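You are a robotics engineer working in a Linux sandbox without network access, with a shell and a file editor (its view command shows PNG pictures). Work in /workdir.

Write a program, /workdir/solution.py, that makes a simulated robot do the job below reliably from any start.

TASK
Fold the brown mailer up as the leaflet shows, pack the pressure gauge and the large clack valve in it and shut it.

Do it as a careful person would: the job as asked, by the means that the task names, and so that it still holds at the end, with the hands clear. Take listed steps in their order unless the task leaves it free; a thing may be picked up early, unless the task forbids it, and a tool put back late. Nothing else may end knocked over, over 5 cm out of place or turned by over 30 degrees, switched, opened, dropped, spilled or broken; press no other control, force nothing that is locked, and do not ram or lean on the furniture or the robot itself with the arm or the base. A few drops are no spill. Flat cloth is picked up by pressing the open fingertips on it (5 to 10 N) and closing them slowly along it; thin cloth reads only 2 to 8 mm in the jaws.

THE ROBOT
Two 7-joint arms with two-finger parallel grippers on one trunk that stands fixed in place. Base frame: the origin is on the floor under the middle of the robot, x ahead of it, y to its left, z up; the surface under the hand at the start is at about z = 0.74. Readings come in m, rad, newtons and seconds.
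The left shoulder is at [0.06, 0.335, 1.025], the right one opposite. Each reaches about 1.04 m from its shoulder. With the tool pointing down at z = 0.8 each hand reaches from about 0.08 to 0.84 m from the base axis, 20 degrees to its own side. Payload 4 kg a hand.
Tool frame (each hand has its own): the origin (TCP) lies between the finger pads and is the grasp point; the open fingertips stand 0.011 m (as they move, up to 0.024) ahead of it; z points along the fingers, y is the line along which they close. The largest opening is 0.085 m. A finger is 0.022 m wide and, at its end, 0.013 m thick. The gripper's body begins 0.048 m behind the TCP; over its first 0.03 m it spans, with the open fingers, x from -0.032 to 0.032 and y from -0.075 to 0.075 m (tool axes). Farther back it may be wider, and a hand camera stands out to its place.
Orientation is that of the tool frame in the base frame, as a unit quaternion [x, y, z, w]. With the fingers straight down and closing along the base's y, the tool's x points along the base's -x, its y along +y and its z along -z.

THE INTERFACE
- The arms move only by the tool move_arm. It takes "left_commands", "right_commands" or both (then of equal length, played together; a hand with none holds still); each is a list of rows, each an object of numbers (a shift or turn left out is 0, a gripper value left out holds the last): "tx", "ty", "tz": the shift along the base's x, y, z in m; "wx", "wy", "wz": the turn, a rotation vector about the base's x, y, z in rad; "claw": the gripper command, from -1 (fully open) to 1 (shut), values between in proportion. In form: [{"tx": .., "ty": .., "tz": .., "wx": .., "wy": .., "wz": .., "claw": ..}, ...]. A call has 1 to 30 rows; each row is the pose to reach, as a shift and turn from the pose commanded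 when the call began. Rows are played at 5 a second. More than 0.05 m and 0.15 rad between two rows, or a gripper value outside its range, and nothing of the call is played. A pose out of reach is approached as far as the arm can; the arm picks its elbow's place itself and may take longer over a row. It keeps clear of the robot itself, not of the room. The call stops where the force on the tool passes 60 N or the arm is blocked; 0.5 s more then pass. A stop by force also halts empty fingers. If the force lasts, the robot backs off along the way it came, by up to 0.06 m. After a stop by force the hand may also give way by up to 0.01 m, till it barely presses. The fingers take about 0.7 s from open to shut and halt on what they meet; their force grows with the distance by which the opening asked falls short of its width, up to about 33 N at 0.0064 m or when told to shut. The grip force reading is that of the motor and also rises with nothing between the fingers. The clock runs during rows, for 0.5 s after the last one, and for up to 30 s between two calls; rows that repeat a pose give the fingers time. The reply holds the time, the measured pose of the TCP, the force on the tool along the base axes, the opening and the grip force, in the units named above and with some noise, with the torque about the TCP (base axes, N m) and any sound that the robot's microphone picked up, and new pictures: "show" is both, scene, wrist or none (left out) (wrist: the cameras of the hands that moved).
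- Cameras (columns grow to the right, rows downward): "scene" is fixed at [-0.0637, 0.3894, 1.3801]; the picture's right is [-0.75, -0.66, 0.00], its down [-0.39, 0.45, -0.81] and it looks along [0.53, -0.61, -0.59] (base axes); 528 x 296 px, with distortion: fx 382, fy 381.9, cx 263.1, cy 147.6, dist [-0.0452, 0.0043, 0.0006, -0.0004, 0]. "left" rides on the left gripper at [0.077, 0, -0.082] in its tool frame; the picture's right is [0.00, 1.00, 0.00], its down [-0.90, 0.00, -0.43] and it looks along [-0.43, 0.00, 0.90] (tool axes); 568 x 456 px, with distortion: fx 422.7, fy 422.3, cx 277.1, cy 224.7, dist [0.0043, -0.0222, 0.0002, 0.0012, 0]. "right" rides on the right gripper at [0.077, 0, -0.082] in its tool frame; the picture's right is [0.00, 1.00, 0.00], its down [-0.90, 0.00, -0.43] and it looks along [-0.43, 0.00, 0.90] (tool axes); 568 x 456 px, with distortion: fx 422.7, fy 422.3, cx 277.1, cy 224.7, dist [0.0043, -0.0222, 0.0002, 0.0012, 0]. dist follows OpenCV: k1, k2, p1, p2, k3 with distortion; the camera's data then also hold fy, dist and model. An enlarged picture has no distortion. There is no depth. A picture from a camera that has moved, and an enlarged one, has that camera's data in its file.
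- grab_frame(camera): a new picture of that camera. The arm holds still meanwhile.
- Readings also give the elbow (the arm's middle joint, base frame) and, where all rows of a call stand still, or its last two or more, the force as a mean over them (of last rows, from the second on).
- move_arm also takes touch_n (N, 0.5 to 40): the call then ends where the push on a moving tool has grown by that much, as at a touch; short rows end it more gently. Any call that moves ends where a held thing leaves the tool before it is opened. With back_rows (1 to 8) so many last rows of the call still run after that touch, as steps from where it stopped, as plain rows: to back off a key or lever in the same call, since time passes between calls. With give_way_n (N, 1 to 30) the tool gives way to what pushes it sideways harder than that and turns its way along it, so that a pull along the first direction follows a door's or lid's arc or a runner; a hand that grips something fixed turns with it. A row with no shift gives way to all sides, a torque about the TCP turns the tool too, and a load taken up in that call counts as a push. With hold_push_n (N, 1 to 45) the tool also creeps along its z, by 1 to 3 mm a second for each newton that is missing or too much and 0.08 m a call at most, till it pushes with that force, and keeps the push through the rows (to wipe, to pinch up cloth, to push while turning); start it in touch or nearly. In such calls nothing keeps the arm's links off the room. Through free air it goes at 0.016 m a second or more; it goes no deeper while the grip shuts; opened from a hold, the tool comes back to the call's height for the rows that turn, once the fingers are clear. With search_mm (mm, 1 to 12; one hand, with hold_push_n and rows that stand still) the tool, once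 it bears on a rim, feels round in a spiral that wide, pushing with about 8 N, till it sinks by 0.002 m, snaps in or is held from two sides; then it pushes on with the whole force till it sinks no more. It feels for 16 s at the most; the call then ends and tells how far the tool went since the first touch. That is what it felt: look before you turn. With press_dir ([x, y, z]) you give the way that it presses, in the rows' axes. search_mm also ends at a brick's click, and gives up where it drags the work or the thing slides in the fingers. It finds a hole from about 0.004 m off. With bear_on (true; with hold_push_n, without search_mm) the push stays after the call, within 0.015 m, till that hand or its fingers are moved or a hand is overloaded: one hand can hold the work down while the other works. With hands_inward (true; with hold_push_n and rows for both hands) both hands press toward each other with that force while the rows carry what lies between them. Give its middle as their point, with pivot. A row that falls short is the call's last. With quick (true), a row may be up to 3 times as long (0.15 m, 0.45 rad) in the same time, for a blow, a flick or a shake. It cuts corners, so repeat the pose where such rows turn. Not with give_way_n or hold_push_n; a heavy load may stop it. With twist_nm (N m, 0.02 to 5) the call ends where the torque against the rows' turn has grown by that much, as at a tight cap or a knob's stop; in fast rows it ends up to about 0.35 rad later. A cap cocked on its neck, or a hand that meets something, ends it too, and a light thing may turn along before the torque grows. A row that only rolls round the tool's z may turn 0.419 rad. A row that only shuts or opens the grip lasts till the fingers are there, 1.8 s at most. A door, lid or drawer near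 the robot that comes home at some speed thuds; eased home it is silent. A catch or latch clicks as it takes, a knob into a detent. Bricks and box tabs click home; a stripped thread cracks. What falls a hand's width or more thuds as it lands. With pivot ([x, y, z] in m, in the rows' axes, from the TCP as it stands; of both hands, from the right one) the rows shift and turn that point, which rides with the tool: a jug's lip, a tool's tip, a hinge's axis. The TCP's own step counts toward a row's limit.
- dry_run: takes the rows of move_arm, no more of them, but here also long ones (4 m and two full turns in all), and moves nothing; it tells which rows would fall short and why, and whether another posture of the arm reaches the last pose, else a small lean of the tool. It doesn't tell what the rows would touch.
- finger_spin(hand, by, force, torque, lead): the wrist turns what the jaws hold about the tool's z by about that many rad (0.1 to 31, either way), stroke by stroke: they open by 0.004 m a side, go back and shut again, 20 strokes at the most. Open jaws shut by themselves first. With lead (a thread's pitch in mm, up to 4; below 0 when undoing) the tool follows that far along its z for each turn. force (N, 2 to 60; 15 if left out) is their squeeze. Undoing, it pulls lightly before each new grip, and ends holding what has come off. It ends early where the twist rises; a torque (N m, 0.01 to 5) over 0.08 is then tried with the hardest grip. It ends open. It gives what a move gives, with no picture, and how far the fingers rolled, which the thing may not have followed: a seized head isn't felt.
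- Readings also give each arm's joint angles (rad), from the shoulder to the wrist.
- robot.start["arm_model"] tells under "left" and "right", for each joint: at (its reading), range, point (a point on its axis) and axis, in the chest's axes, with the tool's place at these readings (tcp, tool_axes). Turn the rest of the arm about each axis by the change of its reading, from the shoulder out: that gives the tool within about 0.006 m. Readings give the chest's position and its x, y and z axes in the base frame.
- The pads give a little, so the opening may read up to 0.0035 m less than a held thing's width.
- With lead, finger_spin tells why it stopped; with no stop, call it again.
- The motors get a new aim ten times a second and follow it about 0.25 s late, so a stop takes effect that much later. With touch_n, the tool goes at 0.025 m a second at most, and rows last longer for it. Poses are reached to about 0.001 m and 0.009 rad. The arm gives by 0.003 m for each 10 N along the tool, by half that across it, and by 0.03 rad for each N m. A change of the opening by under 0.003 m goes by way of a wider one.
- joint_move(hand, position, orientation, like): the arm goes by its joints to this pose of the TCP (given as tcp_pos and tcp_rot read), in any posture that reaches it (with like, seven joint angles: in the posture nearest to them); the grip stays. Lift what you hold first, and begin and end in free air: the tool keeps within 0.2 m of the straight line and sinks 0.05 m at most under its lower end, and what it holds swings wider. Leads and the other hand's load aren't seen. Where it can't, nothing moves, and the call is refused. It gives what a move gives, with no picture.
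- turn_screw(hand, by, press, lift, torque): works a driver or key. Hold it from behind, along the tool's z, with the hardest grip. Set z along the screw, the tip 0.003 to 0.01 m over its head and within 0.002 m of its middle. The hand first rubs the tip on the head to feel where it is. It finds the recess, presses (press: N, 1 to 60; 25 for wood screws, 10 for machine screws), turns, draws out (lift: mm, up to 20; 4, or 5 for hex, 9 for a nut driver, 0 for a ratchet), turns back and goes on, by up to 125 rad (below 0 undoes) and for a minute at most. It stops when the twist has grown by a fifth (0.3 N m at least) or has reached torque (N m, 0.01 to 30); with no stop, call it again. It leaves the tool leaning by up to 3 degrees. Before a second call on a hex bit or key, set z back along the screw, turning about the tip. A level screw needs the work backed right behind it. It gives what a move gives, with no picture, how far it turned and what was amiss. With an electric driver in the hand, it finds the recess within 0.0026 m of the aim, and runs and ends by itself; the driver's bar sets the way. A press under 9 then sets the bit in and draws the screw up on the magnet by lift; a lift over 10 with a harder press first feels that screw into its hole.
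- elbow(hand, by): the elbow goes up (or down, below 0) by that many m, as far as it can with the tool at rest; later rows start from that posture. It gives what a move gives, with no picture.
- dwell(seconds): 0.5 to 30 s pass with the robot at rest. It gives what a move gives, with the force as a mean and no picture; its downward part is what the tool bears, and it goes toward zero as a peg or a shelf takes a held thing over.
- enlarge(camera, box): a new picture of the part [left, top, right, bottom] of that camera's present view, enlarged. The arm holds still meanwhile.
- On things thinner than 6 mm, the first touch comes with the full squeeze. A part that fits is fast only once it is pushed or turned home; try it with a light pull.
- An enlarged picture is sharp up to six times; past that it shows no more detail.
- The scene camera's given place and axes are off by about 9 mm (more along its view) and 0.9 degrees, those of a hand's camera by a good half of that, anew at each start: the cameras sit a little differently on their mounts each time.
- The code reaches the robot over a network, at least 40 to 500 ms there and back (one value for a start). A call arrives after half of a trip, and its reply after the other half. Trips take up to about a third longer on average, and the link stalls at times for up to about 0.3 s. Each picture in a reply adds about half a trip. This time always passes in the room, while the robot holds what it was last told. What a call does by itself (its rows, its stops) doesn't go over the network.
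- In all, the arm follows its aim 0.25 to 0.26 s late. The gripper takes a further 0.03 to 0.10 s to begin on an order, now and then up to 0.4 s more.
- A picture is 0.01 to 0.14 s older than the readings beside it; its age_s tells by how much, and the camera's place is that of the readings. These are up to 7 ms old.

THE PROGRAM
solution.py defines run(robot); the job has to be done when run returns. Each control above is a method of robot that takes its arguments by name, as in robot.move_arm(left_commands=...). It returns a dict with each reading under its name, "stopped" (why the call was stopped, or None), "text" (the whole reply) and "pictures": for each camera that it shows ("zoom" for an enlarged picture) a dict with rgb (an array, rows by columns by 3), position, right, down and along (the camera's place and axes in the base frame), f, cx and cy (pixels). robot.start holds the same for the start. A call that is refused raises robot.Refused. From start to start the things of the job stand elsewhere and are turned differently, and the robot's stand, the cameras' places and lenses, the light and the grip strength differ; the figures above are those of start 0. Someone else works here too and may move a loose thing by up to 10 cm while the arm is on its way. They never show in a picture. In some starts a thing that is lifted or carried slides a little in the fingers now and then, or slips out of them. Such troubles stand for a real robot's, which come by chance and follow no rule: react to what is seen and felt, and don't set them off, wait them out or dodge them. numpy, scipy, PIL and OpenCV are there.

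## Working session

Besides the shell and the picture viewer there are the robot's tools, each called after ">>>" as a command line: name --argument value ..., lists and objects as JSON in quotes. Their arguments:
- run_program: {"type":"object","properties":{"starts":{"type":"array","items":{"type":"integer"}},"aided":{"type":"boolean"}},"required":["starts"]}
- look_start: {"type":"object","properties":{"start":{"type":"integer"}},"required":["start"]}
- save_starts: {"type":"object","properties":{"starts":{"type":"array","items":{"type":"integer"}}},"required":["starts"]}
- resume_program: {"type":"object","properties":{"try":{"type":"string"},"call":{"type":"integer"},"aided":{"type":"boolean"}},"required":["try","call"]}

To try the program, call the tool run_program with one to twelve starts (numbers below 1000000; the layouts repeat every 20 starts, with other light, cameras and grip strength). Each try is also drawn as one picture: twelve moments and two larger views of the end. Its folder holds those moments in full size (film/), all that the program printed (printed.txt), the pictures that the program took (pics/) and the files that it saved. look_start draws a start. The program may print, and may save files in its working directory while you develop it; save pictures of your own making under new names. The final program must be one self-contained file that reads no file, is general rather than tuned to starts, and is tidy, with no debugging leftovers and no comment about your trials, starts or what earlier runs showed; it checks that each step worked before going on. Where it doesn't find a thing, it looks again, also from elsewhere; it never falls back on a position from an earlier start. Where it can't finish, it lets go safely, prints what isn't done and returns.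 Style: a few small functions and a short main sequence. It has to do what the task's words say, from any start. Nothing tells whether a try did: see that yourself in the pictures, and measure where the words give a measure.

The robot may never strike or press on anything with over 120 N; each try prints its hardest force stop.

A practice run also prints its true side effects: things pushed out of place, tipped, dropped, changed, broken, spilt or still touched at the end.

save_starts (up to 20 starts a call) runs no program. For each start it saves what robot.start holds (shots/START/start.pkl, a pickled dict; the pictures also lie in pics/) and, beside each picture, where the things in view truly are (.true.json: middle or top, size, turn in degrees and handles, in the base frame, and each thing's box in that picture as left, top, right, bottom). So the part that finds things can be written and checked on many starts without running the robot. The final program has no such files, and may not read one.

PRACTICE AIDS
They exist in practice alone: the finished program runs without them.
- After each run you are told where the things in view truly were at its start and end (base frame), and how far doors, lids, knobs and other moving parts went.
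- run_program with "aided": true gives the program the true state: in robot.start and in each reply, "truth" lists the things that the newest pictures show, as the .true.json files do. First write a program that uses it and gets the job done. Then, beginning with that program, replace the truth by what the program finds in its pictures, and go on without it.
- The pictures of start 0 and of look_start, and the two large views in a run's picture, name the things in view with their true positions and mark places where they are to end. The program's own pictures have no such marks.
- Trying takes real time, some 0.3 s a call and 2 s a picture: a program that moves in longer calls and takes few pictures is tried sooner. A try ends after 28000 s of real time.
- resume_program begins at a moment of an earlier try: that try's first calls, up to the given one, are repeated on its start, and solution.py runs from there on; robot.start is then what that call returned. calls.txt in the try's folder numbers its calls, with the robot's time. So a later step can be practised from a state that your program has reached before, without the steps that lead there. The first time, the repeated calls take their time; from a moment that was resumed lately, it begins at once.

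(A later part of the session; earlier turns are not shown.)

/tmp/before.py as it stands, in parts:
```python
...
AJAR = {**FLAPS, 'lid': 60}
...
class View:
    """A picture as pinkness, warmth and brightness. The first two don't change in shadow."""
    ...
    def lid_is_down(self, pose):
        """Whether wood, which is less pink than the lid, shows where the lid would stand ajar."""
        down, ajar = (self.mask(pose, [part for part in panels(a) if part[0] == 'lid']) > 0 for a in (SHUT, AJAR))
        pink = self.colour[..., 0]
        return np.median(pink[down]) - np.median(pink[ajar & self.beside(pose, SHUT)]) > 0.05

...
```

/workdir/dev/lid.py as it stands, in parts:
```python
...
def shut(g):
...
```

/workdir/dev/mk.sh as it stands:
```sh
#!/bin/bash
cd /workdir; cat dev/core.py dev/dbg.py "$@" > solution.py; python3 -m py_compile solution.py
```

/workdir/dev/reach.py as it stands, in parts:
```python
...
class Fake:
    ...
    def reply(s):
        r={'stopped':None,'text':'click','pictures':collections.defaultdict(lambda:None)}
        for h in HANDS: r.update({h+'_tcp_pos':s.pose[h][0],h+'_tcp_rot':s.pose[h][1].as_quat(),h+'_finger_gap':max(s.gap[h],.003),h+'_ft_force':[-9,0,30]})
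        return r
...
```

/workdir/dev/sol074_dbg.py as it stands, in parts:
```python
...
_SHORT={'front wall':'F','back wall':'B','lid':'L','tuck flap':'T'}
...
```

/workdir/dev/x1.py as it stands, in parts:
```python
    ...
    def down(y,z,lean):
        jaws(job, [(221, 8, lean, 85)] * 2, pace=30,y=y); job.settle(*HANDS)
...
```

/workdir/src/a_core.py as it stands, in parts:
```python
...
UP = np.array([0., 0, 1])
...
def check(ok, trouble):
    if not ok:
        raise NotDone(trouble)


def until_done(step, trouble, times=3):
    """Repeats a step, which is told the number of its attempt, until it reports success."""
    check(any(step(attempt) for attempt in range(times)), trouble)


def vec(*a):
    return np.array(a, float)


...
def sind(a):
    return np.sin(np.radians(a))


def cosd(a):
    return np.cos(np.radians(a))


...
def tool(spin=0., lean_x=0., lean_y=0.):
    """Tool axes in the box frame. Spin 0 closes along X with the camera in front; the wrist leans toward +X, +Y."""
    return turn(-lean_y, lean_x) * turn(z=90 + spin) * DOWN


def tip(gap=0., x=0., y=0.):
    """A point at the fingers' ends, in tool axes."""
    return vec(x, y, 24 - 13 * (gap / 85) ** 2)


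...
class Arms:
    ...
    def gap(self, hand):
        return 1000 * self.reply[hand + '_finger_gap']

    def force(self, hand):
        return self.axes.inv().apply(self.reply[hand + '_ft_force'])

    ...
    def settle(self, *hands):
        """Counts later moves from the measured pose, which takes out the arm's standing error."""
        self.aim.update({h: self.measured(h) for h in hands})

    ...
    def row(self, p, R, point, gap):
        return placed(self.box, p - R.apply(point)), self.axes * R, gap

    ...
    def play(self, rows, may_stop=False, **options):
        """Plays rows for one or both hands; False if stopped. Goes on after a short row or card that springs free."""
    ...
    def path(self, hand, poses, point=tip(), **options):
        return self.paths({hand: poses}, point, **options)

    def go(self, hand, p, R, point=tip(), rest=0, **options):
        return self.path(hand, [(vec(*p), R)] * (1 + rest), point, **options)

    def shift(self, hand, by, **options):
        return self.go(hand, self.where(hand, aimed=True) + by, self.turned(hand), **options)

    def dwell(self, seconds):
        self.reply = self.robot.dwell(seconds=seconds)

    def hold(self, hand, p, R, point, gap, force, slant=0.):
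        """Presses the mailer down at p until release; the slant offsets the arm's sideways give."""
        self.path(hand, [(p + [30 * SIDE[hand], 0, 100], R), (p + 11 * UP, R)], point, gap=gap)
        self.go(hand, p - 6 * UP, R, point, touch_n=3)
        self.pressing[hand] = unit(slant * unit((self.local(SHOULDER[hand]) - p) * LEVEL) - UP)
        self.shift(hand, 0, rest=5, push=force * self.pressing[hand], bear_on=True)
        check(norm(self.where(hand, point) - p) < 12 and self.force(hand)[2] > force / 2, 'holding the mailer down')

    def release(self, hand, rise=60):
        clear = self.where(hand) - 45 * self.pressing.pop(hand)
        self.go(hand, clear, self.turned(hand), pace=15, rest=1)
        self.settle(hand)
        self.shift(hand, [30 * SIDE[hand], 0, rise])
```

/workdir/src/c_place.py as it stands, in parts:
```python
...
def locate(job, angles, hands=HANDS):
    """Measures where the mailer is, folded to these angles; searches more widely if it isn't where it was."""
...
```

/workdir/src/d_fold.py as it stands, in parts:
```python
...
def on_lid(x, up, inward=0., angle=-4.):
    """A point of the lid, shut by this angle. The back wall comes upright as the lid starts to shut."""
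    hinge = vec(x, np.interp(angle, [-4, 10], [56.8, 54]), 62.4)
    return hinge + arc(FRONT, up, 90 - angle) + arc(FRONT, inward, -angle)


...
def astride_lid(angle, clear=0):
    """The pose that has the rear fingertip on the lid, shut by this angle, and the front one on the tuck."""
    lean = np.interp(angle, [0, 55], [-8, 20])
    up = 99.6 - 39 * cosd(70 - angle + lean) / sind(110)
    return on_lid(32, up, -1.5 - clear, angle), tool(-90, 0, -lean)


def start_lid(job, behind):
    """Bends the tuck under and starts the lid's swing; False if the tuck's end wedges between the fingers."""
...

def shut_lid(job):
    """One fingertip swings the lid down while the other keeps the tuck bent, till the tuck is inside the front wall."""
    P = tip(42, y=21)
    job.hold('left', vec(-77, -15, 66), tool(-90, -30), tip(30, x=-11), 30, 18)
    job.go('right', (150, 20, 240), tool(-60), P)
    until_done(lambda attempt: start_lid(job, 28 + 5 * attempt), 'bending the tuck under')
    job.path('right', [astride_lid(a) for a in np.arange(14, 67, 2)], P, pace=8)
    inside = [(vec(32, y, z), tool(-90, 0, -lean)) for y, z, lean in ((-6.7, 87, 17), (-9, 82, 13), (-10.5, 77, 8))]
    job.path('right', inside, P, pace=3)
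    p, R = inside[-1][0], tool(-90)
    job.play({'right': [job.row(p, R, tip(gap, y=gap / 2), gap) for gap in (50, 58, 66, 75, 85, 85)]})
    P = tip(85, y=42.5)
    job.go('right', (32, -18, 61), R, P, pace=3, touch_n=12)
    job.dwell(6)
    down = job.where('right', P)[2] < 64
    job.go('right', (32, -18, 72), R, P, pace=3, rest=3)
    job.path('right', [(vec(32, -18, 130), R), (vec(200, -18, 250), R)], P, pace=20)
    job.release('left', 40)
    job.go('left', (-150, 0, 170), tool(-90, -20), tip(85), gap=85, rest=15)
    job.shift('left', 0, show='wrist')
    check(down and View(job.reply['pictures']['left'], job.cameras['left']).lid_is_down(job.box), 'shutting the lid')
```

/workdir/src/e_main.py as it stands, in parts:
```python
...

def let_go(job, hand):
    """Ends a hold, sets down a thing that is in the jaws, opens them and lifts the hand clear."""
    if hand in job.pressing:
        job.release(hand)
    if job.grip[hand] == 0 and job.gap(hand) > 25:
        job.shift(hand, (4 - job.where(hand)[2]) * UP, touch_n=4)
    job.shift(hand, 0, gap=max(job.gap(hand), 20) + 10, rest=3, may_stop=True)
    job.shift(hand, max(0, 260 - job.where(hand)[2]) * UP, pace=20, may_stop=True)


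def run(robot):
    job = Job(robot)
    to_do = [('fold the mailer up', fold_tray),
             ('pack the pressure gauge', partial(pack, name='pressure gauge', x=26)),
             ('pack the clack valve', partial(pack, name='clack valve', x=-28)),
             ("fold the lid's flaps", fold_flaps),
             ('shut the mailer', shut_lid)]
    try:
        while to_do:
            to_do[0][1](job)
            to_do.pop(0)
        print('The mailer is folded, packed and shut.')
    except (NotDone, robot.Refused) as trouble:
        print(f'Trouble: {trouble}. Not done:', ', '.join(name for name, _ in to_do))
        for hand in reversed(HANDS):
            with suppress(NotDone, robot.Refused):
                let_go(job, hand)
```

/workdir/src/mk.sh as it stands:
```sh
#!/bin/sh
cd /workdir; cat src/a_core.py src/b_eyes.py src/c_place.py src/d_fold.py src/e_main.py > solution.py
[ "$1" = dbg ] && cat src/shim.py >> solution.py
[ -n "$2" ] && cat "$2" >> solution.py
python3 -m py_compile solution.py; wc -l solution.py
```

```bash
cd /workdir && cp -r src dev/src075 && python3 - <<'E'
fn='src/d_fold.py'; s=open(fn).read()
a=s.index('def shut_lid(job):'); 
s=s[:a]+'''def catch_tuck(job):
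    """Bends the tuck of a lid that has sprung ajar under with the front fingertip, then shuts the rear one onto it."""
    (p, R), P = astride_lid(52), tip(62, y=-31)
    way = [on_lid(32, 99.6 + 36 * cosd(a), 36 * sind(a), angle) for a, angle in ((55, 58), (70, 59), (85, 57), (100, 54))]
    end = p - R.apply([0, 42, 0])
    job.path('right', [(vec(32, -40, z), R) for z in (220, 165)], P, gap=62)
    job.path('right', [(q, R) for q in (*way, end)], P, pace=6)
    job.play({'right': [job.row(end, R, tip(gap, y=-gap / 2), gap) for gap in (57, 52, 47, 42, 42)]})


def shut_lid(job, attempt):
    """One fingertip swings the lid down while the other keeps the tuck bent; False if the lid doesn't stay down."""
    P = tip(42, y=21)
    if attempt:
        locate(job, AJAR)
    job.hold('left', vec(-77, -15, 66), tool(-90, -30), tip(30, x=-11), 30, 18)
    job.go('right', (150, 20, 240), tool(-60), P)
    if attempt:
        catch_tuck(job)
    else:
        until_done(lambda again: start_lid(job, 28 + 5 * again), 'bending the tuck under')
    job.path('right', [astride_lid(a) for a in np.arange(54 if attempt else 14, 67, 2)], P, pace=8)
'''+s[s.index("    inside = [(vec(32, y, z)"):]
s=s.replace("""    check(down and View(job.reply['pictures']['left'], job.cameras['left']).lid_is_down(job.box), 'shutting the lid')
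""","""    return down and View(job.reply['pictures']['left'], job.cameras['left']).lid_is_down(job.box)
""")
open(fn,'w').write(s)
fn='src/e_main.py'; s=open(fn).read()
s=s.replace("""def let_go(job, hand):""","""def shut(job):
    until_done(partial(shut_lid, job), 'shutting the lid', 4)


def let_go(job, hand):""").replace("('shut the mailer', shut_lid)","('shut the mailer', shut)")
open(fn,'w').write(s)
E
cat > my/x.py <<'E'
_F=open('probe.txt','w')
def show(job,tag,keys='L T',hand='right'):
    A={_SHORT.get(x['name'][13:]):x.get('now') for x in job.reply.get('truth') or []}
    g=job.gap(hand)
    print(tag,'g%.0f f%.0f,%.0f'%(g,*job.force(hand)[1:]),' '.join('%s=%.0f'%(k,A[k]) for k in keys.split() if k in A),job.reply['stopped'] and 'STOP' or '',file=_F,flush=True,end=' |' if tag[0]==' ' else '\n')
def off(job):
    job.shift('right',0,gap=70,rest=2,may_stop=True); job.shift('right',[0,0,110],pace=15,may_stop=True); job.settle('right')
def spoil(job,a0,top):
    R,P=tool(-90,0,10),tip(0,y=-12)
    job.path('right',[(on_lid(32,72,-50,a0),R)],P,gap=0)
    job.path('right',[(on_lid(32,72,-1.5,a),R) for a in np.arange(a0,top+1,4)],P,pace=8,may_stop=True); job.dwell(5); show(job,' spoilt')
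    job.go('right',(32,-18,190),R,P,may_stop=True); job.dwell(2); show(job,' rest')
def probe(job,d):
    (p, R), P = astride_lid(52), tip(62, y=-31)
    way = [d+on_lid(32, 99.6 + 36 * cosd(a), 36 * sind(a), angle) for a, angle in ((55, 58), (70, 59), (85, 57), (100, 54))]
    end = d+p - R.apply([0, 42, 0])
    job.path('right', [(d+vec(32, -40, z), R) for z in (220, 165)], P, gap=62)
    job.path('right', [(way[0], R)], P, pace=6,may_stop=True); show(job,' d%d,%d'%tuple(d[1:]))
    job.path('right', [(q, R) for q in way[1:3]], P, pace=6,may_stop=True); show(job,' 85')
    job.path('right', [(q, R) for q in (way[3], end)], P, pace=6,may_stop=True); show(job,' end')
    job.play({'right': [job.row(end, R, tip(gap, y=-gap / 2), gap) for gap in (57, 52, 47, 42, 42)]},may_stop=True); show(job,'shut')
    off(job)
_shut=shut_lid
def shut_lid(job,attempt):
    if attempt:
        r=_shut(job,attempt); show(job,'attempt %d %s'%(attempt,r)); return r
    P = tip(42, y=21)
    job.hold('left', vec(-77, -15, 66), tool(-90, -30), tip(30, x=-11), 30, 18)
    job.go('right', (150, 20, 240), tool(-60), P)
    r=start_lid(job,28); show(job,' start %s'%r)
    job.path('right', [astride_lid(a) for a in np.arange(14, 49, 2)], P, pace=8); show(job,'a48')
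    off(job)
    spoil(job,15,83); probe(job,vec(0,0,0))
    spoil(job,35,83); probe(job,vec(0,4,0))
    spoil(job,35,83); probe(job,vec(0,-4,0))
    spoil(job,35,91); probe(job,vec(0,0,0))
    spoil(job,35,91); probe(job,vec(0,0,-3))
    spoil(job,35,91); probe(job,vec(0,0,3))
    spoil(job,35,87)
    job.go('right', (200,-18,250), tool(-90), P)
    job.release('left', 40)
    job.go('left', (-150, 0, 170), tool(-90, -20), tip(85), gap=85, rest=15)
    return False
E
src/mk.sh dbg my/x.py; python3 - <<'E'
exec(open('/workdir/src/a_core.py').read()); 
import re
src=open('/workdir/src/d_fold.py').read(); exec(src)
p,R=astride_lid(52); print(p, p-R.apply([0,42,0]), R.apply(UP))
print([np.round(on_lid(32, 99.6 + 36 * cosd(a), 36 * sind(a), angle)) for a, angle in ((55, 58), (70, 59), (85, 57), (100, 54))])
print([np.round(on_lid(32,72,-50,a)) for a in (15,35)],[np.round(on_lid(32,72,-1.5,a)) for a in (15,35,83,91)])
E
```

```text
1216 solution.py
[ 32.           2.73682182 104.35471161] [ 32.         -37.09911073  91.04687639] [ 0.          0.31685322 -0.94847458]
[array([ 32., -64., 101.]), array([ 32., -59.,  91.]), array([ 32., -52.,  88.]), array([ 32., -42.,  89.])]
[array([ 32.,  84., 145.]), array([ 32.,  54., 150.])] [array([ 32.,  37., 132.]), array([ 32.,  14., 122.]), array([ 32., -17.,  73.]), array([ 32., -18.,  63.])]
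```

>>> run_program --starts '[106,95,96,97,98,99,78,86]' --aided true

```text
start 106: the program ran to its end; ended at 467 s after 187 calls; force stops 0; side effects: none; picture: runs/076_start106/film.png
truly, at the start (base frame, m): brown mailer middle [0.345, -0.204, 0.741], turned -68.0 degrees; pressure gauge middle [0.505, 0.028, 0.748], turned 154.0 degrees; brown mailer inside top [0.349, -0.203, 0.743], turned -68.0 degrees; large clack valve middle [0.445, 0.186, 0.749], turned -87.0 degrees; brown mailer right back ear middle [0.458, -0.269, 0.741], turned to 0.0 degrees (shut 90.0, open 0.0); brown mailer right wall top middle [0.4, -0.341, 0.741], turned to -0.0 degrees (shut 90.0, open 0.0); brown mailer right outer wall middle [0.388, -0.31, 0.741], turned to -0.0 degrees (shut 90.0, open 0.0); whistle bowl middle [0.477, 0.345, 0.799], turned -90.0 degrees; brown mailer right inner wall middle [0.413, -0.372, 0.741], turned to -0.0 degrees (shut 90.0, open 0.0); brown mailer right lid wing middle [0.531, -0.231, 0.741], turned to 0.0 degrees (shut 90.0, open 0.0); brown mailer right front ear middle [0.309, -0.329, 0.741], turned to -0.0 degrees (shut 90.0, open 0.0); brown mailer back wall middle [0.422, -0.174, 0.741], turned to -0.0 degrees (shut 90.0, open 0.0); brown mailer left lid wing middle [0.461, -0.056, 0.741], turned to 0.0 degrees (shut 90.0, open 0.0); brown mailer lid middle [0.496, -0.144, 0.741], turned to -0.0 degrees (shut 90.0, open 0.0); brown mailer front wall middle [0.27, -0.235, 0.741], turned to 0.0 degrees (shut 90.0, open 0.0); brown mailer tuck flap middle [0.567, -0.115, 0.741], turned to -0.0 degrees (shut 90.0, open 0.0)
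truly, at the end (base frame, m): brown mailer middle [0.354, -0.104, 0.742], turned -100.0 degrees; pressure gauge middle [0.525, 0.113, 0.748], turned 83.0 degrees; brown mailer inside top [0.358, -0.105, 0.743], turned -100.0 degrees; large clack valve middle [0.445, 0.186, 0.749], turned -87.0 degrees; brown mailer tuck flap middle [0.391, -0.111, 0.888], turned to -27.0 degrees (shut 90.0, open 0.0); brown mailer left lid wing middle [0.442, -0.024, 0.822], turned to -4.8 degrees (shut 90.0, open 0.0); brown mailer right lid wing middle [0.406, -0.209, 0.821], turned to -0.6 degrees (shut 90.0, open 0.0); brown mailer right front ear middle [0.31, -0.179, 0.772], turned to 84.8 degrees (shut 90.0, open 0.0); brown mailer left front ear middle [0.339, -0.017, 0.772], turned to 83.9 degrees (shut 90.0, open 0.0); brown mailer left back ear middle [0.44, -0.017, 0.767], turned to 22.0 degrees (shut 90.0, open 0.0); brown mailer lid middle [0.423, -0.116, 0.821], turned to 85.7 degrees (shut 90.0, open 0.0); brown mailer left inner wall middle [0.387, 0.074, 0.742], turned to 1.0 degrees (shut 90.0, open 0.0); brown mailer right back ear middle [0.398, -0.199, 0.777], turned to 75.0 degrees (shut 90.0, open 0.0); brown mailer right inner wall middle [0.322, -0.282, 0.742], turned to 1.3 degrees (shut 90.0, open 0.0); brown mailer left wall top middle [0.381, 0.042, 0.742], turned to -0.6 degrees (shut 90.0, open 0.0); brown mailer right wall top middle [0.328, -0.249, 0.742], turned to -0.4 degrees (shut 90.0, open 0.0)
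truly, parts that move: brown mailer right back ear turns from 90 (shut) to 0 (open) degrees: 0 at the start, 0 to 129.7 on the way, 75 at the end; brown mailer right wall top turns from 90 (shut) to 0 (open) degrees: -0 at the start, -1 to 0.5 on the way, -0.4 at the end; brown mailer right outer wall turns from 90 (shut) to 0 (open) degrees: -0 at the start, -8.6 to 3.7 on the way, 0 at the end; brown mailer right inner wall turns from 90 (shut) to 0 (open) degrees: -0 at the start, -0 to 1.3 on the way, 1.3 at the end; brown mailer right lid wing turns from 90 (shut) to 0 (open) degrees: 0 at the start, -12 to 0.1 on the way, -0.6 at the end; brown mailer right front ear turns from 90 (shut) to 0 (open) degrees: -0 at the start, -27.2 to 149.5 on the way, 84.8 at the end; brown mailer back wall turns from 90 (shut) to 0 (open) degrees: -0 at the start, -0 to 77.5 on the way, 39.5 at the end; brown mailer left lid wing turns from 90 (shut) to 0 (open) degrees: 0 at the start, -16.7 to 0.5 on the way, -4.8 at the end
Trouble: row 1 steps farther than a row can; nothing moved. Not done: fold the mailer up, pack the pressure gauge, pack the clack valve, fold the lid's flaps, shut the mailer

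start 95: the program ran to its end; ended at 1169 s after 421 calls; force stops 0; side effects: none; picture: runs/076_start95/film.png
truly, at the start (base frame, m): brown mailer middle [0.47, -0.014, 0.741], turned -147.0 degrees; pressure gauge middle [0.364, 0.204, 0.748], turned -159.0 degrees; brown mailer inside top [0.472, -0.017, 0.743], turned -147.0 degrees; large clack valve middle [0.505, 0.202, 0.749], turned -108.0 degrees; whistle bowl middle [0.477, 0.345, 0.799], turned -90.0 degrees; whistle bell middle [0.483, 0.415, 0.773], turned -90.0 degrees; spacer sleeve middle [0.483, 0.48, 0.771], turned -90.0 degrees; brown mailer lid middle [0.558, -0.15, 0.741], turned to -0.0 degrees (shut 90.0, open 0.0); copper washer middle [0.413, 0.4, 0.759], turned -90.0 degrees; whistle disc middle [0.409, 0.343, 0.758], turned -90.0 degrees; brown mailer back wall middle [0.515, -0.083, 0.741], turned to -0.0 degrees (shut 90.0, open 0.0); brown mailer right lid wing middle [0.479, -0.202, 0.741], turned to 0.0 degrees (shut 90.0, open 0.0); brown mailer right back ear middle [0.428, -0.137, 0.741], turned to 0.0 degrees (shut 90.0, open 0.0); valve bonnet middle [0.413, 0.465, 0.768], turned -90.0 degrees; brown mailer tuck flap middle [0.6, -0.215, 0.741], turned to -0.0 degrees (shut 90.0, open 0.0); brown mailer left lid wing middle [0.638, -0.099, 0.741], turned to 0.0 degrees (shut 90.0, open 0.0)
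truly, at the end (base frame, m): brown mailer middle [0.401, -0.134, 0.741], turned -92.0 degrees; brown mailer left lid wing middle [0.399, -0.062, 0.807], turned to 91.2 degrees (shut 90.0, open 0.0); brown mailer left wall top middle [0.404, -0.054, 0.803], turned to 87.5 degrees (shut 90.0, open 0.0); brown mailer tuck flap middle [0.338, -0.132, 0.857], turned to 17.7 degrees (shut 90.0, open 0.0); brown mailer lid middle [0.408, -0.134, 0.827], turned to 59.5 degrees (shut 90.0, open 0.0); brown mailer right lid wing middle [0.395, -0.206, 0.807], turned to 89.1 degrees (shut 90.0, open 0.0); brown mailer right wall top middle [0.399, -0.214, 0.803], turned to 88.7 degrees (shut 90.0, open 0.0); brown mailer left outer wall middle [0.404, -0.05, 0.772], turned to 89.5 degrees (shut 90.0, open 0.0); brown mailer left inner wall middle [0.404, -0.057, 0.773], turned to 91.8 degrees (shut 90.0, open 0.0); brown mailer left front ear middle [0.372, -0.053, 0.773], turned to 89.4 degrees (shut 90.0, open 0.0); brown mailer right outer wall middle [0.399, -0.217, 0.772], turned to 89.5 degrees (shut 90.0, open 0.0); brown mailer back wall middle [0.452, -0.135, 0.772], turned to 91.3 degrees (shut 90.0, open 0.0); brown mailer front wall middle [0.347, -0.132, 0.772], turned to 84.3 degrees (shut 90.0, open 0.0); green t-shirt middle [0.407, -0.609, 0.773]; whistle bowl middle [0.477, 0.345, 0.799], turned -90.0 degrees; mailer leaflet middle [0.783, -0.138, 0.873], turned -89.0 degrees
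truly, parts that move: brown mailer lid turns from 90 (shut) to 0 (open) degrees: -0 at the start, -1 to 95.8 on the way, 59.5 at the end; brown mailer back wall turns from 90 (shut) to 0 (open) degrees: -0 at the start, -0.2 to 146.9 on the way, 91.3 at the end; brown mailer right lid wing turns from 90 (shut) to 0 (open) degrees: 0 at the start, -0.2 to 154.1 on the way, 89.1 at the end; brown mailer right back ear turns from 90 (shut) to 0 (open) degrees: 0 at the start, -25.1 to 151 on the way, 89.4 at the end; brown mailer tuck flap turns from 90 (shut) to 0 (open) degrees: -0 at the start, -2.8 to 111.1 on the way, 17.7 at the end; brown mailer left lid wing turns from 90 (shut) to 0 (open) degrees: 0 at the start, 0 to 172 on the way, 91.2 at the end; brown mailer left back ear turns from 90 (shut) to 0 (open) degrees: 0 at the start, -25.1 to 149.4 on the way, 89.5 at the end; brown mailer right outer wall turns from 90 (shut) to 0 (open) degrees: -0 at the start, -0.1 to 90.4 on the way, 89.5 at the end
Trouble: shutting the lid. Not done: shut the mailer

start 96: the program ran to its end; ended at 1240 s after 441 calls; force stops 1, the hardest at 60 N; side effects: none; picture: runs/076_start96/film.png
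truly, at the start (base frame, m): brown mailer middle [0.507, 0.086, 0.741], turned -159.0 degrees; pressure gauge middle [0.309, 0.223, 0.748], turned -138.0 degrees; brown mailer inside top [0.509, 0.082, 0.743], turned -159.0 degrees; large clack valve middle [0.415, 0.283, 0.749], turned -162.0 degrees; brown mailer right back ear middle [0.441, -0.026, 0.741], turned to 0.0 degrees (shut 90.0, open 0.0); brown mailer right lid wing middle [0.478, -0.1, 0.741], turned to 0.0 degrees (shut 90.0, open 0.0); brown mailer back wall middle [0.537, 0.009, 0.741], turned to -0.0 degrees (shut 90.0, open 0.0); brown mailer lid middle [0.566, -0.065, 0.741], turned to -0.0 degrees (shut 90.0, open 0.0); brown mailer right outer wall middle [0.401, 0.045, 0.741], turned to -0.0 degrees (shut 90.0, open 0.0); brown mailer right wall top middle [0.369, 0.032, 0.741], turned to -0.0 degrees (shut 90.0, open 0.0); brown mailer right inner wall middle [0.339, 0.021, 0.741], turned to -0.0 degrees (shut 90.0, open 0.0); brown mailer tuck flap middle [0.594, -0.137, 0.741], turned to -0.0 degrees (shut 90.0, open 0.0); brown mailer right front ear middle [0.383, 0.124, 0.741], turned to -0.0 degrees (shut 90.0, open 0.0); brown mailer left lid wing middle [0.654, -0.031, 0.741], turned to 0.0 degrees (shut 90.0, open 0.0); brown mailer left back ear middle [0.632, 0.048, 0.741], turned to 0.0 degrees (shut 90.0, open 0.0); brown mailer front wall middle [0.478, 0.162, 0.741], turned to 0.0 degrees (shut 90.0, open 0.0)
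truly, at the end (base frame, m): brown mailer middle [0.437, -0.13, 0.741], turned -89.0 degrees; brown mailer inside top [0.441, -0.13, 0.743], turned -89.0 degrees; large clack valve middle [0.43, -0.105, 0.752], turned 178.0 degrees; brown mailer left lid wing middle [0.431, -0.059, 0.807], turned to 90.6 degrees (shut 90.0, open 0.0); brown mailer left wall top middle [0.436, -0.05, 0.803], turned to 83.2 degrees (shut 90.0, open 0.0); brown mailer tuck flap middle [0.374, -0.131, 0.86], turned to 9.8 degrees (shut 90.0, open 0.0); brown mailer lid middle [0.443, -0.13, 0.827], turned to 59.8 degrees (shut 90.0, open 0.0); brown mailer left outer wall middle [0.436, -0.047, 0.772], turned to 89.6 degrees (shut 90.0, open 0.0); brown mailer left inner wall middle [0.436, -0.054, 0.774], turned to 96.0 degrees (shut 90.0, open 0.0); brown mailer left front ear middle [0.404, -0.051, 0.772], turned to 89.4 degrees (shut 90.0, open 0.0); brown mailer back wall middle [0.488, -0.13, 0.772], turned to 91.3 degrees (shut 90.0, open 0.0); brown mailer front wall middle [0.383, -0.131, 0.772], turned to 85.0 degrees (shut 90.0, open 0.0); green t-shirt middle [0.457, -0.509, 0.773]; mailer leaflet middle [0.823, -0.102, 0.873], turned -87.0 degrees
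truly, parts that move: brown mailer right back ear turns from 90 (shut) to 0 (open) degrees: 0 at the start, -28.1 to 147.9 on the way, 89.4 at the end; brown mailer right lid wing turns from 90 (shut) to 0 (open) degrees: 0 at the start, -0.2 to 157.1 on the way, 90.4 at the end; brown mailer back wall turns from 90 (shut) to 0 (open) degrees: -0 at the start, -0.2 to 148.4 on the way, 91.3 at the end; brown mailer lid turns from 90 (shut) to 0 (open) degrees: -0 at the start, -1.4 to 96.1 on the way, 59.8 at the end; brown mailer right outer wall turns from 90 (shut) to 0 (open) degrees: -0 at the start, -0.1 to 90.4 on the way, 89.6 at the end; brown mailer right wall top turns from 90 (shut) to 0 (open) degrees: -0 at the start, -1.2 to 98 on the way, 84.8 at the end; brown mailer right inner wall turns from 90 (shut) to 0 (open) degrees: -0 at the start, -0 to 106.6 on the way, 94.5 at the end; brown mailer tuck flap turns from 90 (shut) to 0 (open) degrees: -0 at the start, -11 to 112 on the way, 9.8 at the end
Trouble: shutting the lid. Not done: shut the mailer

start 97: the program ran to its end; ended at 1156 s after 436 calls; force stops 0; side effects: none; picture: runs/076_start97/film.png
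truly, at the start (base frame, m): brown mailer middle [0.461, -0.058, 0.741], turned 178.0 degrees; pressure gauge middle [0.38, 0.209, 0.748], turned -45.0 degrees; brown mailer inside top [0.461, -0.062, 0.743], turned 178.0 degrees; large clack valve middle [0.545, 0.113, 0.749], turned 165.0 degrees; whistle bowl middle [0.527, 0.345, 0.799], turned -90.0 degrees; brown mailer back wall middle [0.459, -0.141, 0.741], turned to -0.0 degrees (shut 90.0, open 0.0); whistle disc middle [0.459, 0.343, 0.758], turned -90.0 degrees; brown mailer lid middle [0.456, -0.221, 0.741], turned to -0.0 degrees (shut 90.0, open 0.0); brown mailer right back ear middle [0.356, -0.136, 0.741], turned to 0.0 degrees (shut 90.0, open 0.0); brown mailer right lid wing middle [0.362, -0.218, 0.741], turned to 0.0 degrees (shut 90.0, open 0.0); whistle bell middle [0.533, 0.415, 0.773], turned -90.0 degrees; copper washer middle [0.463, 0.4, 0.759], turned -90.0 degrees; brown mailer tuck flap middle [0.453, -0.297, 0.741], turned to -0.0 degrees (shut 90.0, open 0.0); brown mailer left lid wing middle [0.55, -0.224, 0.741], turned to 0.0 degrees (shut 90.0, open 0.0); brown mailer left back ear middle [0.561, -0.142, 0.741], turned to 0.0 degrees (shut 90.0, open 0.0); brown mailer right outer wall middle [0.347, -0.055, 0.741], turned to -0.0 degrees (shut 90.0, open 0.0)
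truly, at the end (base frame, m): brown mailer middle [0.441, -0.134, 0.741], turned -91.0 degrees; large clack valve middle [0.433, -0.11, 0.752], turned -180.0 degrees; brown mailer tuck flap middle [0.38, -0.133, 0.861], turned to 5.8 degrees (shut 90.0, open 0.0); brown mailer left lid wing middle [0.439, -0.063, 0.807], turned to 93.5 degrees (shut 90.0, open 0.0); brown mailer left wall top middle [0.442, -0.054, 0.803], turned to 85.2 degrees (shut 90.0, open 0.0); brown mailer lid middle [0.449, -0.134, 0.827], turned to 60.7 degrees (shut 90.0, open 0.0); brown mailer right lid wing middle [0.437, -0.206, 0.807], turned to 90.0 degrees (shut 90.0, open 0.0); brown mailer right wall top middle [0.44, -0.214, 0.803], turned to 88.0 degrees (shut 90.0, open 0.0); brown mailer left outer wall middle [0.442, -0.05, 0.772], turned to 89.5 degrees (shut 90.0, open 0.0); brown mailer left inner wall middle [0.442, -0.057, 0.773], turned to 94.1 degrees (shut 90.0, open 0.0); brown mailer left front ear middle [0.41, -0.053, 0.773], turned to 89.4 degrees (shut 90.0, open 0.0); brown mailer right outer wall middle [0.44, -0.217, 0.772], turned to 89.5 degrees (shut 90.0, open 0.0); brown mailer back wall middle [0.493, -0.134, 0.772], turned to 90.4 degrees (shut 90.0, open 0.0); brown mailer front wall middle [0.387, -0.133, 0.771], turned to 84.0 degrees (shut 90.0, open 0.0); green t-shirt middle [0.457, -0.609, 0.773]; whistle disc middle [0.459, 0.343, 0.758], turned -90.0 degrees
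truly, parts that move: brown mailer back wall turns from 90 (shut) to 0 (open) degrees: -0 at the start, -0.1 to 148.3 on the way, 90.4 at the end; brown mailer lid turns from 90 (shut) to 0 (open) degrees: -0 at the start, -1.3 to 97.2 on the way, 60.7 at the end; brown mailer right back ear turns from 90 (shut) to 0 (open) degrees: 0 at the start, -27.8 to 147.5 on the way, 89.4 at the end; brown mailer right lid wing turns from 90 (shut) to 0 (open) degrees: 0 at the start, 0 to 155.8 on the way, 90 at the end; brown mailer tuck flap turns from 90 (shut) to 0 (open) degrees: -0 at the start, -13.9 to 112.7 on the way, 5.8 at the end; brown mailer left lid wing turns from 90 (shut) to 0 (open) degrees: 0 at the start, 0 to 172 on the way, 93.5 at the end; brown mailer left back ear turns from 90 (shut) to 0 (open) degrees: 0 at the start, -27.8 to 150.6 on the way, 89.4 at the end; brown mailer right outer wall turns from 90 (shut) to 0 (open) degrees: -0 at the start, -0.1 to 90.4 on the way, 89.5 at the end
Trouble: shutting the lid. Not done: shut the mailer

start 98: the program ran to its end; ended at 1132 s after 458 calls; force stops 0; side effects: none; picture: runs/076_start98/film.png
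truly, at the start (base frame, m): brown mailer middle [0.506, -0.248, 0.741], turned 6.0 degrees; pressure gauge middle [0.479, 0.139, 0.748], turned -64.0 degrees; brown mailer inside top [0.506, -0.244, 0.743], turned 6.0 degrees; large clack valve middle [0.556, 0.101, 0.749], turned -138.0 degrees; brown mailer front wall middle [0.515, -0.33, 0.741], turned to 0.0 degrees (shut 90.0, open 0.0); brown mailer right front ear middle [0.617, -0.318, 0.741], turned to -0.0 degrees (shut 90.0, open 0.0); brown mailer left front ear middle [0.413, -0.339, 0.741], turned to -0.0 degrees (shut 90.0, open 0.0); brown mailer right outer wall middle [0.62, -0.237, 0.741], turned to -0.0 degrees (shut 90.0, open 0.0); brown mailer left outer wall middle [0.393, -0.26, 0.741], turned to -0.0 degrees (shut 90.0, open 0.0); brown mailer right wall top middle [0.653, -0.233, 0.741], turned to -0.0 degrees (shut 90.0, open 0.0); brown mailer back wall middle [0.498, -0.167, 0.741], turned to -0.0 degrees (shut 90.0, open 0.0); brown mailer tuck flap middle [0.482, -0.011, 0.741], turned to -0.0 degrees (shut 90.0, open 0.0); whistle bowl middle [0.527, 0.245, 0.799], turned -90.0 degrees; brown mailer left wall top middle [0.359, -0.264, 0.741], turned to -0.0 degrees (shut 90.0, open 0.0); brown mailer right inner wall middle [0.686, -0.23, 0.741], turned to -0.0 degrees (shut 90.0, open 0.0); brown mailer right back ear middle [0.6, -0.158, 0.741], turned to 0.0 degrees (shut 90.0, open 0.0)
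truly, at the end (base frame, m): brown mailer middle [0.437, -0.136, 0.741], turned -86.0 degrees; brown mailer left lid wing middle [0.429, -0.064, 0.808], turned to 90.5 degrees (shut 90.0, open 0.0); brown mailer left wall top middle [0.432, -0.056, 0.803], turned to 86.5 degrees (shut 90.0, open 0.0); brown mailer tuck flap middle [0.376, -0.14, 0.859], turned to 12.4 degrees (shut 90.0, open 0.0); brown mailer lid middle [0.445, -0.135, 0.827], turned to 60.3 degrees (shut 90.0, open 0.0); brown mailer right wall top middle [0.442, -0.216, 0.803], turned to 88.2 degrees (shut 90.0, open 0.0); brown mailer left outer wall middle [0.432, -0.052, 0.772], turned to 89.5 degrees (shut 90.0, open 0.0); brown mailer left inner wall middle [0.432, -0.059, 0.773], turned to 92.9 degrees (shut 90.0, open 0.0); brown mailer left front ear middle [0.4, -0.058, 0.773], turned to 89.4 degrees (shut 90.0, open 0.0); brown mailer right outer wall middle [0.443, -0.219, 0.772], turned to 89.5 degrees (shut 90.0, open 0.0); brown mailer front wall middle [0.382, -0.139, 0.771], turned to 83.6 degrees (shut 90.0, open 0.0); brown mailer back wall middle [0.488, -0.132, 0.772], turned to 90.2 degrees (shut 90.0, open 0.0)
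truly, parts that move: brown mailer front wall turns from 90 (shut) to 0 (open) degrees: 0 at the start, -0.1 to 146.9 on the way, 83.6 at the end; brown mailer right front ear turns from 90 (shut) to 0 (open) degrees: -0 at the start, -27.9 to 150.3 on the way, 89.4 at the end; brown mailer left front ear turns from 90 (shut) to 0 (open) degrees: -0 at the start, -27.9 to 148.1 on the way, 89.4 at the end; brown mailer right outer wall turns from 90 (shut) to 0 (open) degrees: -0 at the start, -0.1 to 90.4 on the way, 89.5 at the end; brown mailer left outer wall turns from 90 (shut) to 0 (open) degrees: -0 at the start, -0.5 to 90.5 on the way, 89.5 at the end; brown mailer right wall top turns from 90 (shut) to 0 (open) degrees: -0 at the start, -1.6 to 96.5 on the way, 88.2 at the end; brown mailer back wall turns from 90 (shut) to 0 (open) degrees: -0 at the start, -0.3 to 147.7 on the way, 90.2 at the end; brown mailer tuck flap turns from 90 (shut) to 0 (open) degrees: -0 at the start, -7.7 to 111.4 on the way, 12.4 at the end
Trouble: shutting the lid. Not done: shut the mailer

start 99: the program ran to its end; ended at 1109 s after 424 calls; force stops 0; side effects: none; picture: runs/076_start99/film.png
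truly, at the start (base frame, m): brown mailer middle [0.379, -0.126, 0.741], turned -103.0 degrees; pressure gauge middle [0.532, 0.273, 0.748], turned -160.0 degrees; brown mailer inside top [0.383, -0.127, 0.743], turned -103.0 degrees; large clack valve middle [0.506, 0.15, 0.749], turned 0.0 degrees; brown mailer back wall middle [0.459, -0.145, 0.741], turned to -0.0 degrees (shut 90.0, open 0.0); brown mailer right back ear middle [0.434, -0.244, 0.741], turned to 0.0 degrees (shut 90.0, open 0.0); brown mailer right outer wall middle [0.353, -0.237, 0.741], turned to -0.0 degrees (shut 90.0, open 0.0); brown mailer left inner wall middle [0.421, 0.05, 0.741], turned to -0.0 degrees (shut 90.0, open 0.0); brown mailer lid middle [0.537, -0.164, 0.741], turned to -0.0 degrees (shut 90.0, open 0.0); brown mailer right lid wing middle [0.515, -0.256, 0.741], turned to 0.0 degrees (shut 90.0, open 0.0); brown mailer right wall top middle [0.345, -0.27, 0.741], turned to -0.0 degrees (shut 90.0, open 0.0); whistle bowl middle [0.527, 0.395, 0.799], turned -90.0 degrees; brown mailer left back ear middle [0.481, -0.045, 0.741], turned to 0.0 degrees (shut 90.0, open 0.0); brown mailer front wall middle [0.3, -0.107, 0.741], turned to 0.0 degrees (shut 90.0, open 0.0); brown mailer left wall top middle [0.414, 0.018, 0.741], turned to -0.0 degrees (shut 90.0, open 0.0); brown mailer right front ear middle [0.277, -0.207, 0.741], turned to -0.0 degrees (shut 90.0, open 0.0)
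truly, at the end (base frame, m): brown mailer middle [0.424, -0.134, 0.741], turned -91.0 degrees; brown mailer left lid wing middle [0.421, -0.062, 0.807], turned to 90.1 degrees (shut 90.0, open 0.0); brown mailer left wall top middle [0.426, -0.053, 0.803], turned to 83.6 degrees (shut 90.0, open 0.0); brown mailer tuck flap middle [0.36, -0.132, 0.856], turned to 18.5 degrees (shut 90.0, open 0.0); brown mailer lid middle [0.43, -0.134, 0.827], turned to 59.7 degrees (shut 90.0, open 0.0); brown mailer right lid wing middle [0.418, -0.206, 0.807], turned to 90.0 degrees (shut 90.0, open 0.0); brown mailer right wall top middle [0.422, -0.214, 0.803], turned to 88.5 degrees (shut 90.0, open 0.0); brown mailer left outer wall middle [0.426, -0.05, 0.772], turned to 89.6 degrees (shut 90.0, open 0.0); brown mailer left inner wall middle [0.426, -0.057, 0.774], turned to 95.7 degrees (shut 90.0, open 0.0); brown mailer left front ear middle [0.394, -0.053, 0.773], turned to 89.4 degrees (shut 90.0, open 0.0); brown mailer right outer wall middle [0.422, -0.217, 0.772], turned to 89.5 degrees (shut 90.0, open 0.0); brown mailer back wall middle [0.475, -0.135, 0.772], turned to 91.3 degrees (shut 90.0, open 0.0); brown mailer front wall middle [0.369, -0.132, 0.771], turned to 84.1 degrees (shut 90.0, open 0.0); green t-shirt middle [0.457, -0.559, 0.773]
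truly, parts that move: brown mailer back wall turns from 90 (shut) to 0 (open) degrees: -0 at the start, -0.1 to 146 on the way, 91.3 at the end; brown mailer right back ear turns from 90 (shut) to 0 (open) degrees: 0 at the start, -22.2 to 153.1 on the way, 89.4 at the end; brown mailer right outer wall turns from 90 (shut) to 0 (open) degrees: -0 at the start, -0 to 90.4 on the way, 89.5 at the end; brown mailer left inner wall turns from 90 (shut) to 0 (open) degrees: -0 at the start, -0 to 108.8 on the way, 95.7 at the end; brown mailer lid turns from 90 (shut) to 0 (open) degrees: -0 at the start, -0.5 to 96 on the way, 59.7 at the end; brown mailer right lid wing turns from 90 (shut) to 0 (open) degrees: 0 at the start, -0.1 to 155.7 on the way, 90 at the end; brown mailer right wall top turns from 90 (shut) to 0 (open) degrees: -0 at the start, -1.1 to 97.4 on the way, 88.5 at the end; brown mailer left back ear turns from 90 (shut) to 0 (open) degrees: 0 at the start, -22.2 to 152.5 on the way, 89.5 at the end
Trouble: shutting the lid. Not done: shut the mailer

start 78: the program ran to its end; ended at 1250 s after 458 calls; force stops 0; side effects: none; picture: runs/076_start78/film.png
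truly, at the start (base frame, m): brown mailer middle [0.506, -0.248, 0.741], turned 6.0 degrees; pressure gauge middle [0.479, 0.139, 0.748], turned -64.0 degrees; brown mailer inside top [0.506, -0.244, 0.743], turned 6.0 degrees; large clack valve middle [0.556, 0.101, 0.749], turned -138.0 degrees; brown mailer front wall middle [0.515, -0.33, 0.741], turned to 0.0 degrees (shut 90.0, open 0.0); brown mailer right front ear middle [0.617, -0.318, 0.741], turned to -0.0 degrees (shut 90.0, open 0.0); brown mailer right outer wall middle [0.62, -0.237, 0.741], turned to -0.0 degrees (shut 90.0, open 0.0); brown mailer left front ear middle [0.413, -0.339, 0.741], turned to -0.0 degrees (shut 90.0, open 0.0); brown mailer right wall top middle [0.653, -0.233, 0.741], turned to -0.0 degrees (shut 90.0, open 0.0); brown mailer left outer wall middle [0.393, -0.26, 0.741], turned to -0.0 degrees (shut 90.0, open 0.0); brown mailer back wall middle [0.498, -0.167, 0.741], turned to -0.0 degrees (shut 90.0, open 0.0); brown mailer right inner wall middle [0.686, -0.23, 0.741], turned to -0.0 degrees (shut 90.0, open 0.0); brown mailer right back ear middle [0.6, -0.158, 0.741], turned to 0.0 degrees (shut 90.0, open 0.0); brown mailer left wall top middle [0.359, -0.264, 0.741], turned to -0.0 degrees (shut 90.0, open 0.0); brown mailer tuck flap middle [0.482, -0.011, 0.741], turned to -0.0 degrees (shut 90.0, open 0.0); brown mailer left back ear middle [0.396, -0.179, 0.741], turned to 0.0 degrees (shut 90.0, open 0.0)
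truly, at the end (base frame, m): brown mailer middle [0.438, -0.129, 0.741], turned -88.0 degrees; large clack valve middle [0.432, -0.104, 0.752], turned -177.0 degrees; brown mailer left lid wing middle [0.431, -0.058, 0.808], turned to 93.0 degrees (shut 90.0, open 0.0); brown mailer left wall top middle [0.435, -0.049, 0.803], turned to 84.9 degrees (shut 90.0, open 0.0); brown mailer tuck flap middle [0.375, -0.132, 0.859], turned to 13.4 degrees (shut 90.0, open 0.0); brown mailer lid middle [0.444, -0.129, 0.827], turned to 59.4 degrees (shut 90.0, open 0.0); brown mailer right lid wing middle [0.436, -0.201, 0.808], turned to 90.6 degrees (shut 90.0, open 0.0); brown mailer right wall top middle [0.441, -0.209, 0.803], turned to 87.2 degrees (shut 90.0, open 0.0); brown mailer left outer wall middle [0.434, -0.046, 0.772], turned to 89.6 degrees (shut 90.0, open 0.0); brown mailer left inner wall middle [0.435, -0.053, 0.773], turned to 94.4 degrees (shut 90.0, open 0.0); brown mailer left front ear middle [0.403, -0.05, 0.772], turned to 89.4 degrees (shut 90.0, open 0.0); brown mailer right outer wall middle [0.441, -0.213, 0.772], turned to 89.5 degrees (shut 90.0, open 0.0); brown mailer back wall middle [0.489, -0.127, 0.772], turned to 91.3 degrees (shut 90.0, open 0.0); brown mailer front wall middle [0.384, -0.131, 0.772], turned to 85.3 degrees (shut 90.0, open 0.0); whistle bowl middle [0.527, 0.245, 0.799], turned -90.0 degrees; whistle bell middle [0.533, 0.315, 0.773], turned -90.0 degrees
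truly, parts that move: brown mailer front wall turns from 90 (shut) to 0 (open) degrees: 0 at the start, -0.1 to 147 on the way, 85.3 at the end; brown mailer right front ear turns from 90 (shut) to 0 (open) degrees: -0 at the start, -27.9 to 152.9 on the way, 89.4 at the end; brown mailer right outer wall turns from 90 (shut) to 0 (open) degrees: -0 at the start, -0.1 to 90.2 on the way, 89.5 at the end; brown mailer left front ear turns from 90 (shut) to 0 (open) degrees: -0 at the start, -27.9 to 150.6 on the way, 89.4 at the end; brown mailer right wall top turns from 90 (shut) to 0 (open) degrees: -0 at the start, -1.6 to 98 on the way, 87.2 at the end; brown mailer left outer wall turns from 90 (shut) to 0 (open) degrees: -0 at the start, -0.8 to 90.4 on the way, 89.6 at the end; brown mailer back wall turns from 90 (shut) to 0 (open) degrees: -0 at the start, -0.2 to 147.8 on the way, 91.3 at the end; brown mailer right inner wall turns from 90 (shut) to 0 (open) degrees: -0 at the start, -0 to 98.9 on the way, 92.1 at the end
Trouble: shutting the lid. Not done: shut the mailer

start 86: the program ran to its end; ended at 1157 s after 426 calls; force stops 0; side effects: none; picture: runs/076_start86/film.png
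truly, at the start (base frame, m): brown mailer middle [0.345, -0.204, 0.741], turned -68.0 degrees; pressure gauge middle [0.505, 0.029, 0.748], turned 154.0 degrees; brown mailer inside top [0.349, -0.203, 0.743], turned -68.0 degrees; large clack valve middle [0.445, 0.187, 0.749], turned -87.0 degrees; brown mailer right inner wall middle [0.413, -0.372, 0.741], turned to -0.0 degrees (shut 90.0, open 0.0); brown mailer right wall top middle [0.401, -0.341, 0.741], turned to -0.0 degrees (shut 90.0, open 0.0); brown mailer right outer wall middle [0.388, -0.31, 0.741], turned to -0.0 degrees (shut 90.0, open 0.0); brown mailer right back ear middle [0.458, -0.269, 0.741], turned to 0.0 degrees (shut 90.0, open 0.0); brown mailer left back ear middle [0.382, -0.079, 0.741], turned to 0.0 degrees (shut 90.0, open 0.0); brown mailer left inner wall middle [0.278, -0.036, 0.741], turned to -0.0 degrees (shut 90.0, open 0.0); brown mailer left lid wing middle [0.461, -0.056, 0.741], turned to 0.0 degrees (shut 90.0, open 0.0); brown mailer left wall top middle [0.29, -0.067, 0.741], turned to -0.0 degrees (shut 90.0, open 0.0); brown mailer right lid wing middle [0.531, -0.231, 0.741], turned to 0.0 degrees (shut 90.0, open 0.0); green t-shirt middle [0.407, -0.609, 0.773]; brown mailer right front ear middle [0.309, -0.329, 0.741], turned to -0.0 degrees (shut 90.0, open 0.0); brown mailer left outer wall middle [0.303, -0.098, 0.741], turned to -0.0 degrees (shut 90.0, open 0.0)
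truly, at the end (base frame, m): brown mailer middle [0.399, -0.135, 0.741], turned -88.0 degrees; brown mailer left lid wing middle [0.392, -0.063, 0.808], turned to 89.2 degrees (shut 90.0, open 0.0); brown mailer left wall top middle [0.396, -0.055, 0.803], turned to 86.6 degrees (shut 90.0, open 0.0); brown mailer tuck flap middle [0.336, -0.137, 0.857], turned to 19.5 degrees (shut 90.0, open 0.0); brown mailer lid middle [0.405, -0.135, 0.827], turned to 59.0 degrees (shut 90.0, open 0.0); brown mailer right wall top middle [0.401, -0.215, 0.802], turned to 91.3 degrees (shut 90.0, open 0.0); brown mailer left outer wall middle [0.396, -0.052, 0.772], turned to 89.5 degrees (shut 90.0, open 0.0); brown mailer left inner wall middle [0.396, -0.059, 0.773], turned to 92.7 degrees (shut 90.0, open 0.0); brown mailer left front ear middle [0.364, -0.056, 0.773], turned to 89.4 degrees (shut 90.0, open 0.0); brown mailer back wall middle [0.449, -0.133, 0.772], turned to 91.3 degrees (shut 90.0, open 0.0); brown mailer front wall middle [0.344, -0.137, 0.771], turned to 84.0 degrees (shut 90.0, open 0.0); green t-shirt middle [0.407, -0.609, 0.773]; whistle bowl middle [0.477, 0.345, 0.799], turned -90.0 degrees
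truly, parts that move: brown mailer right inner wall turns from 90 (shut) to 0 (open) degrees: -0 at the start, -0 to 102.9 on the way, 88.1 at the end; brown mailer right wall top turns from 90 (shut) to 0 (open) degrees: -0 at the start, -1.4 to 98 on the way, 91.3 at the end; brown mailer right outer wall turns from 90 (shut) to 0 (open) degrees: -0 at the start, -0.1 to 90.4 on the way, 89.5 at the end; brown mailer right back ear turns from 90 (shut) to 0 (open) degrees: 0 at the start, -25.4 to 152 on the way, 89.4 at the end; brown mailer left back ear turns from 90 (shut) to 0 (open) degrees: 0 at the start, -25.4 to 152.4 on the way, 89.5 at the end; brown mailer left inner wall turns from 90 (shut) to 0 (open) degrees: -0 at the start, -0 to 109.8 on the way, 92.7 at the end; brown mailer left lid wing turns from 90 (shut) to 0 (open) degrees: 0 at the start, 0 to 172 on the way, 89.2 at the end; brown mailer left wall top turns from 90 (shut) to 0 (open) degrees: -0 at the start, -1.5 to 97.7 on the way, 86.6 at the end
Trouble: shutting the lid. Not done: shut the mailer
```

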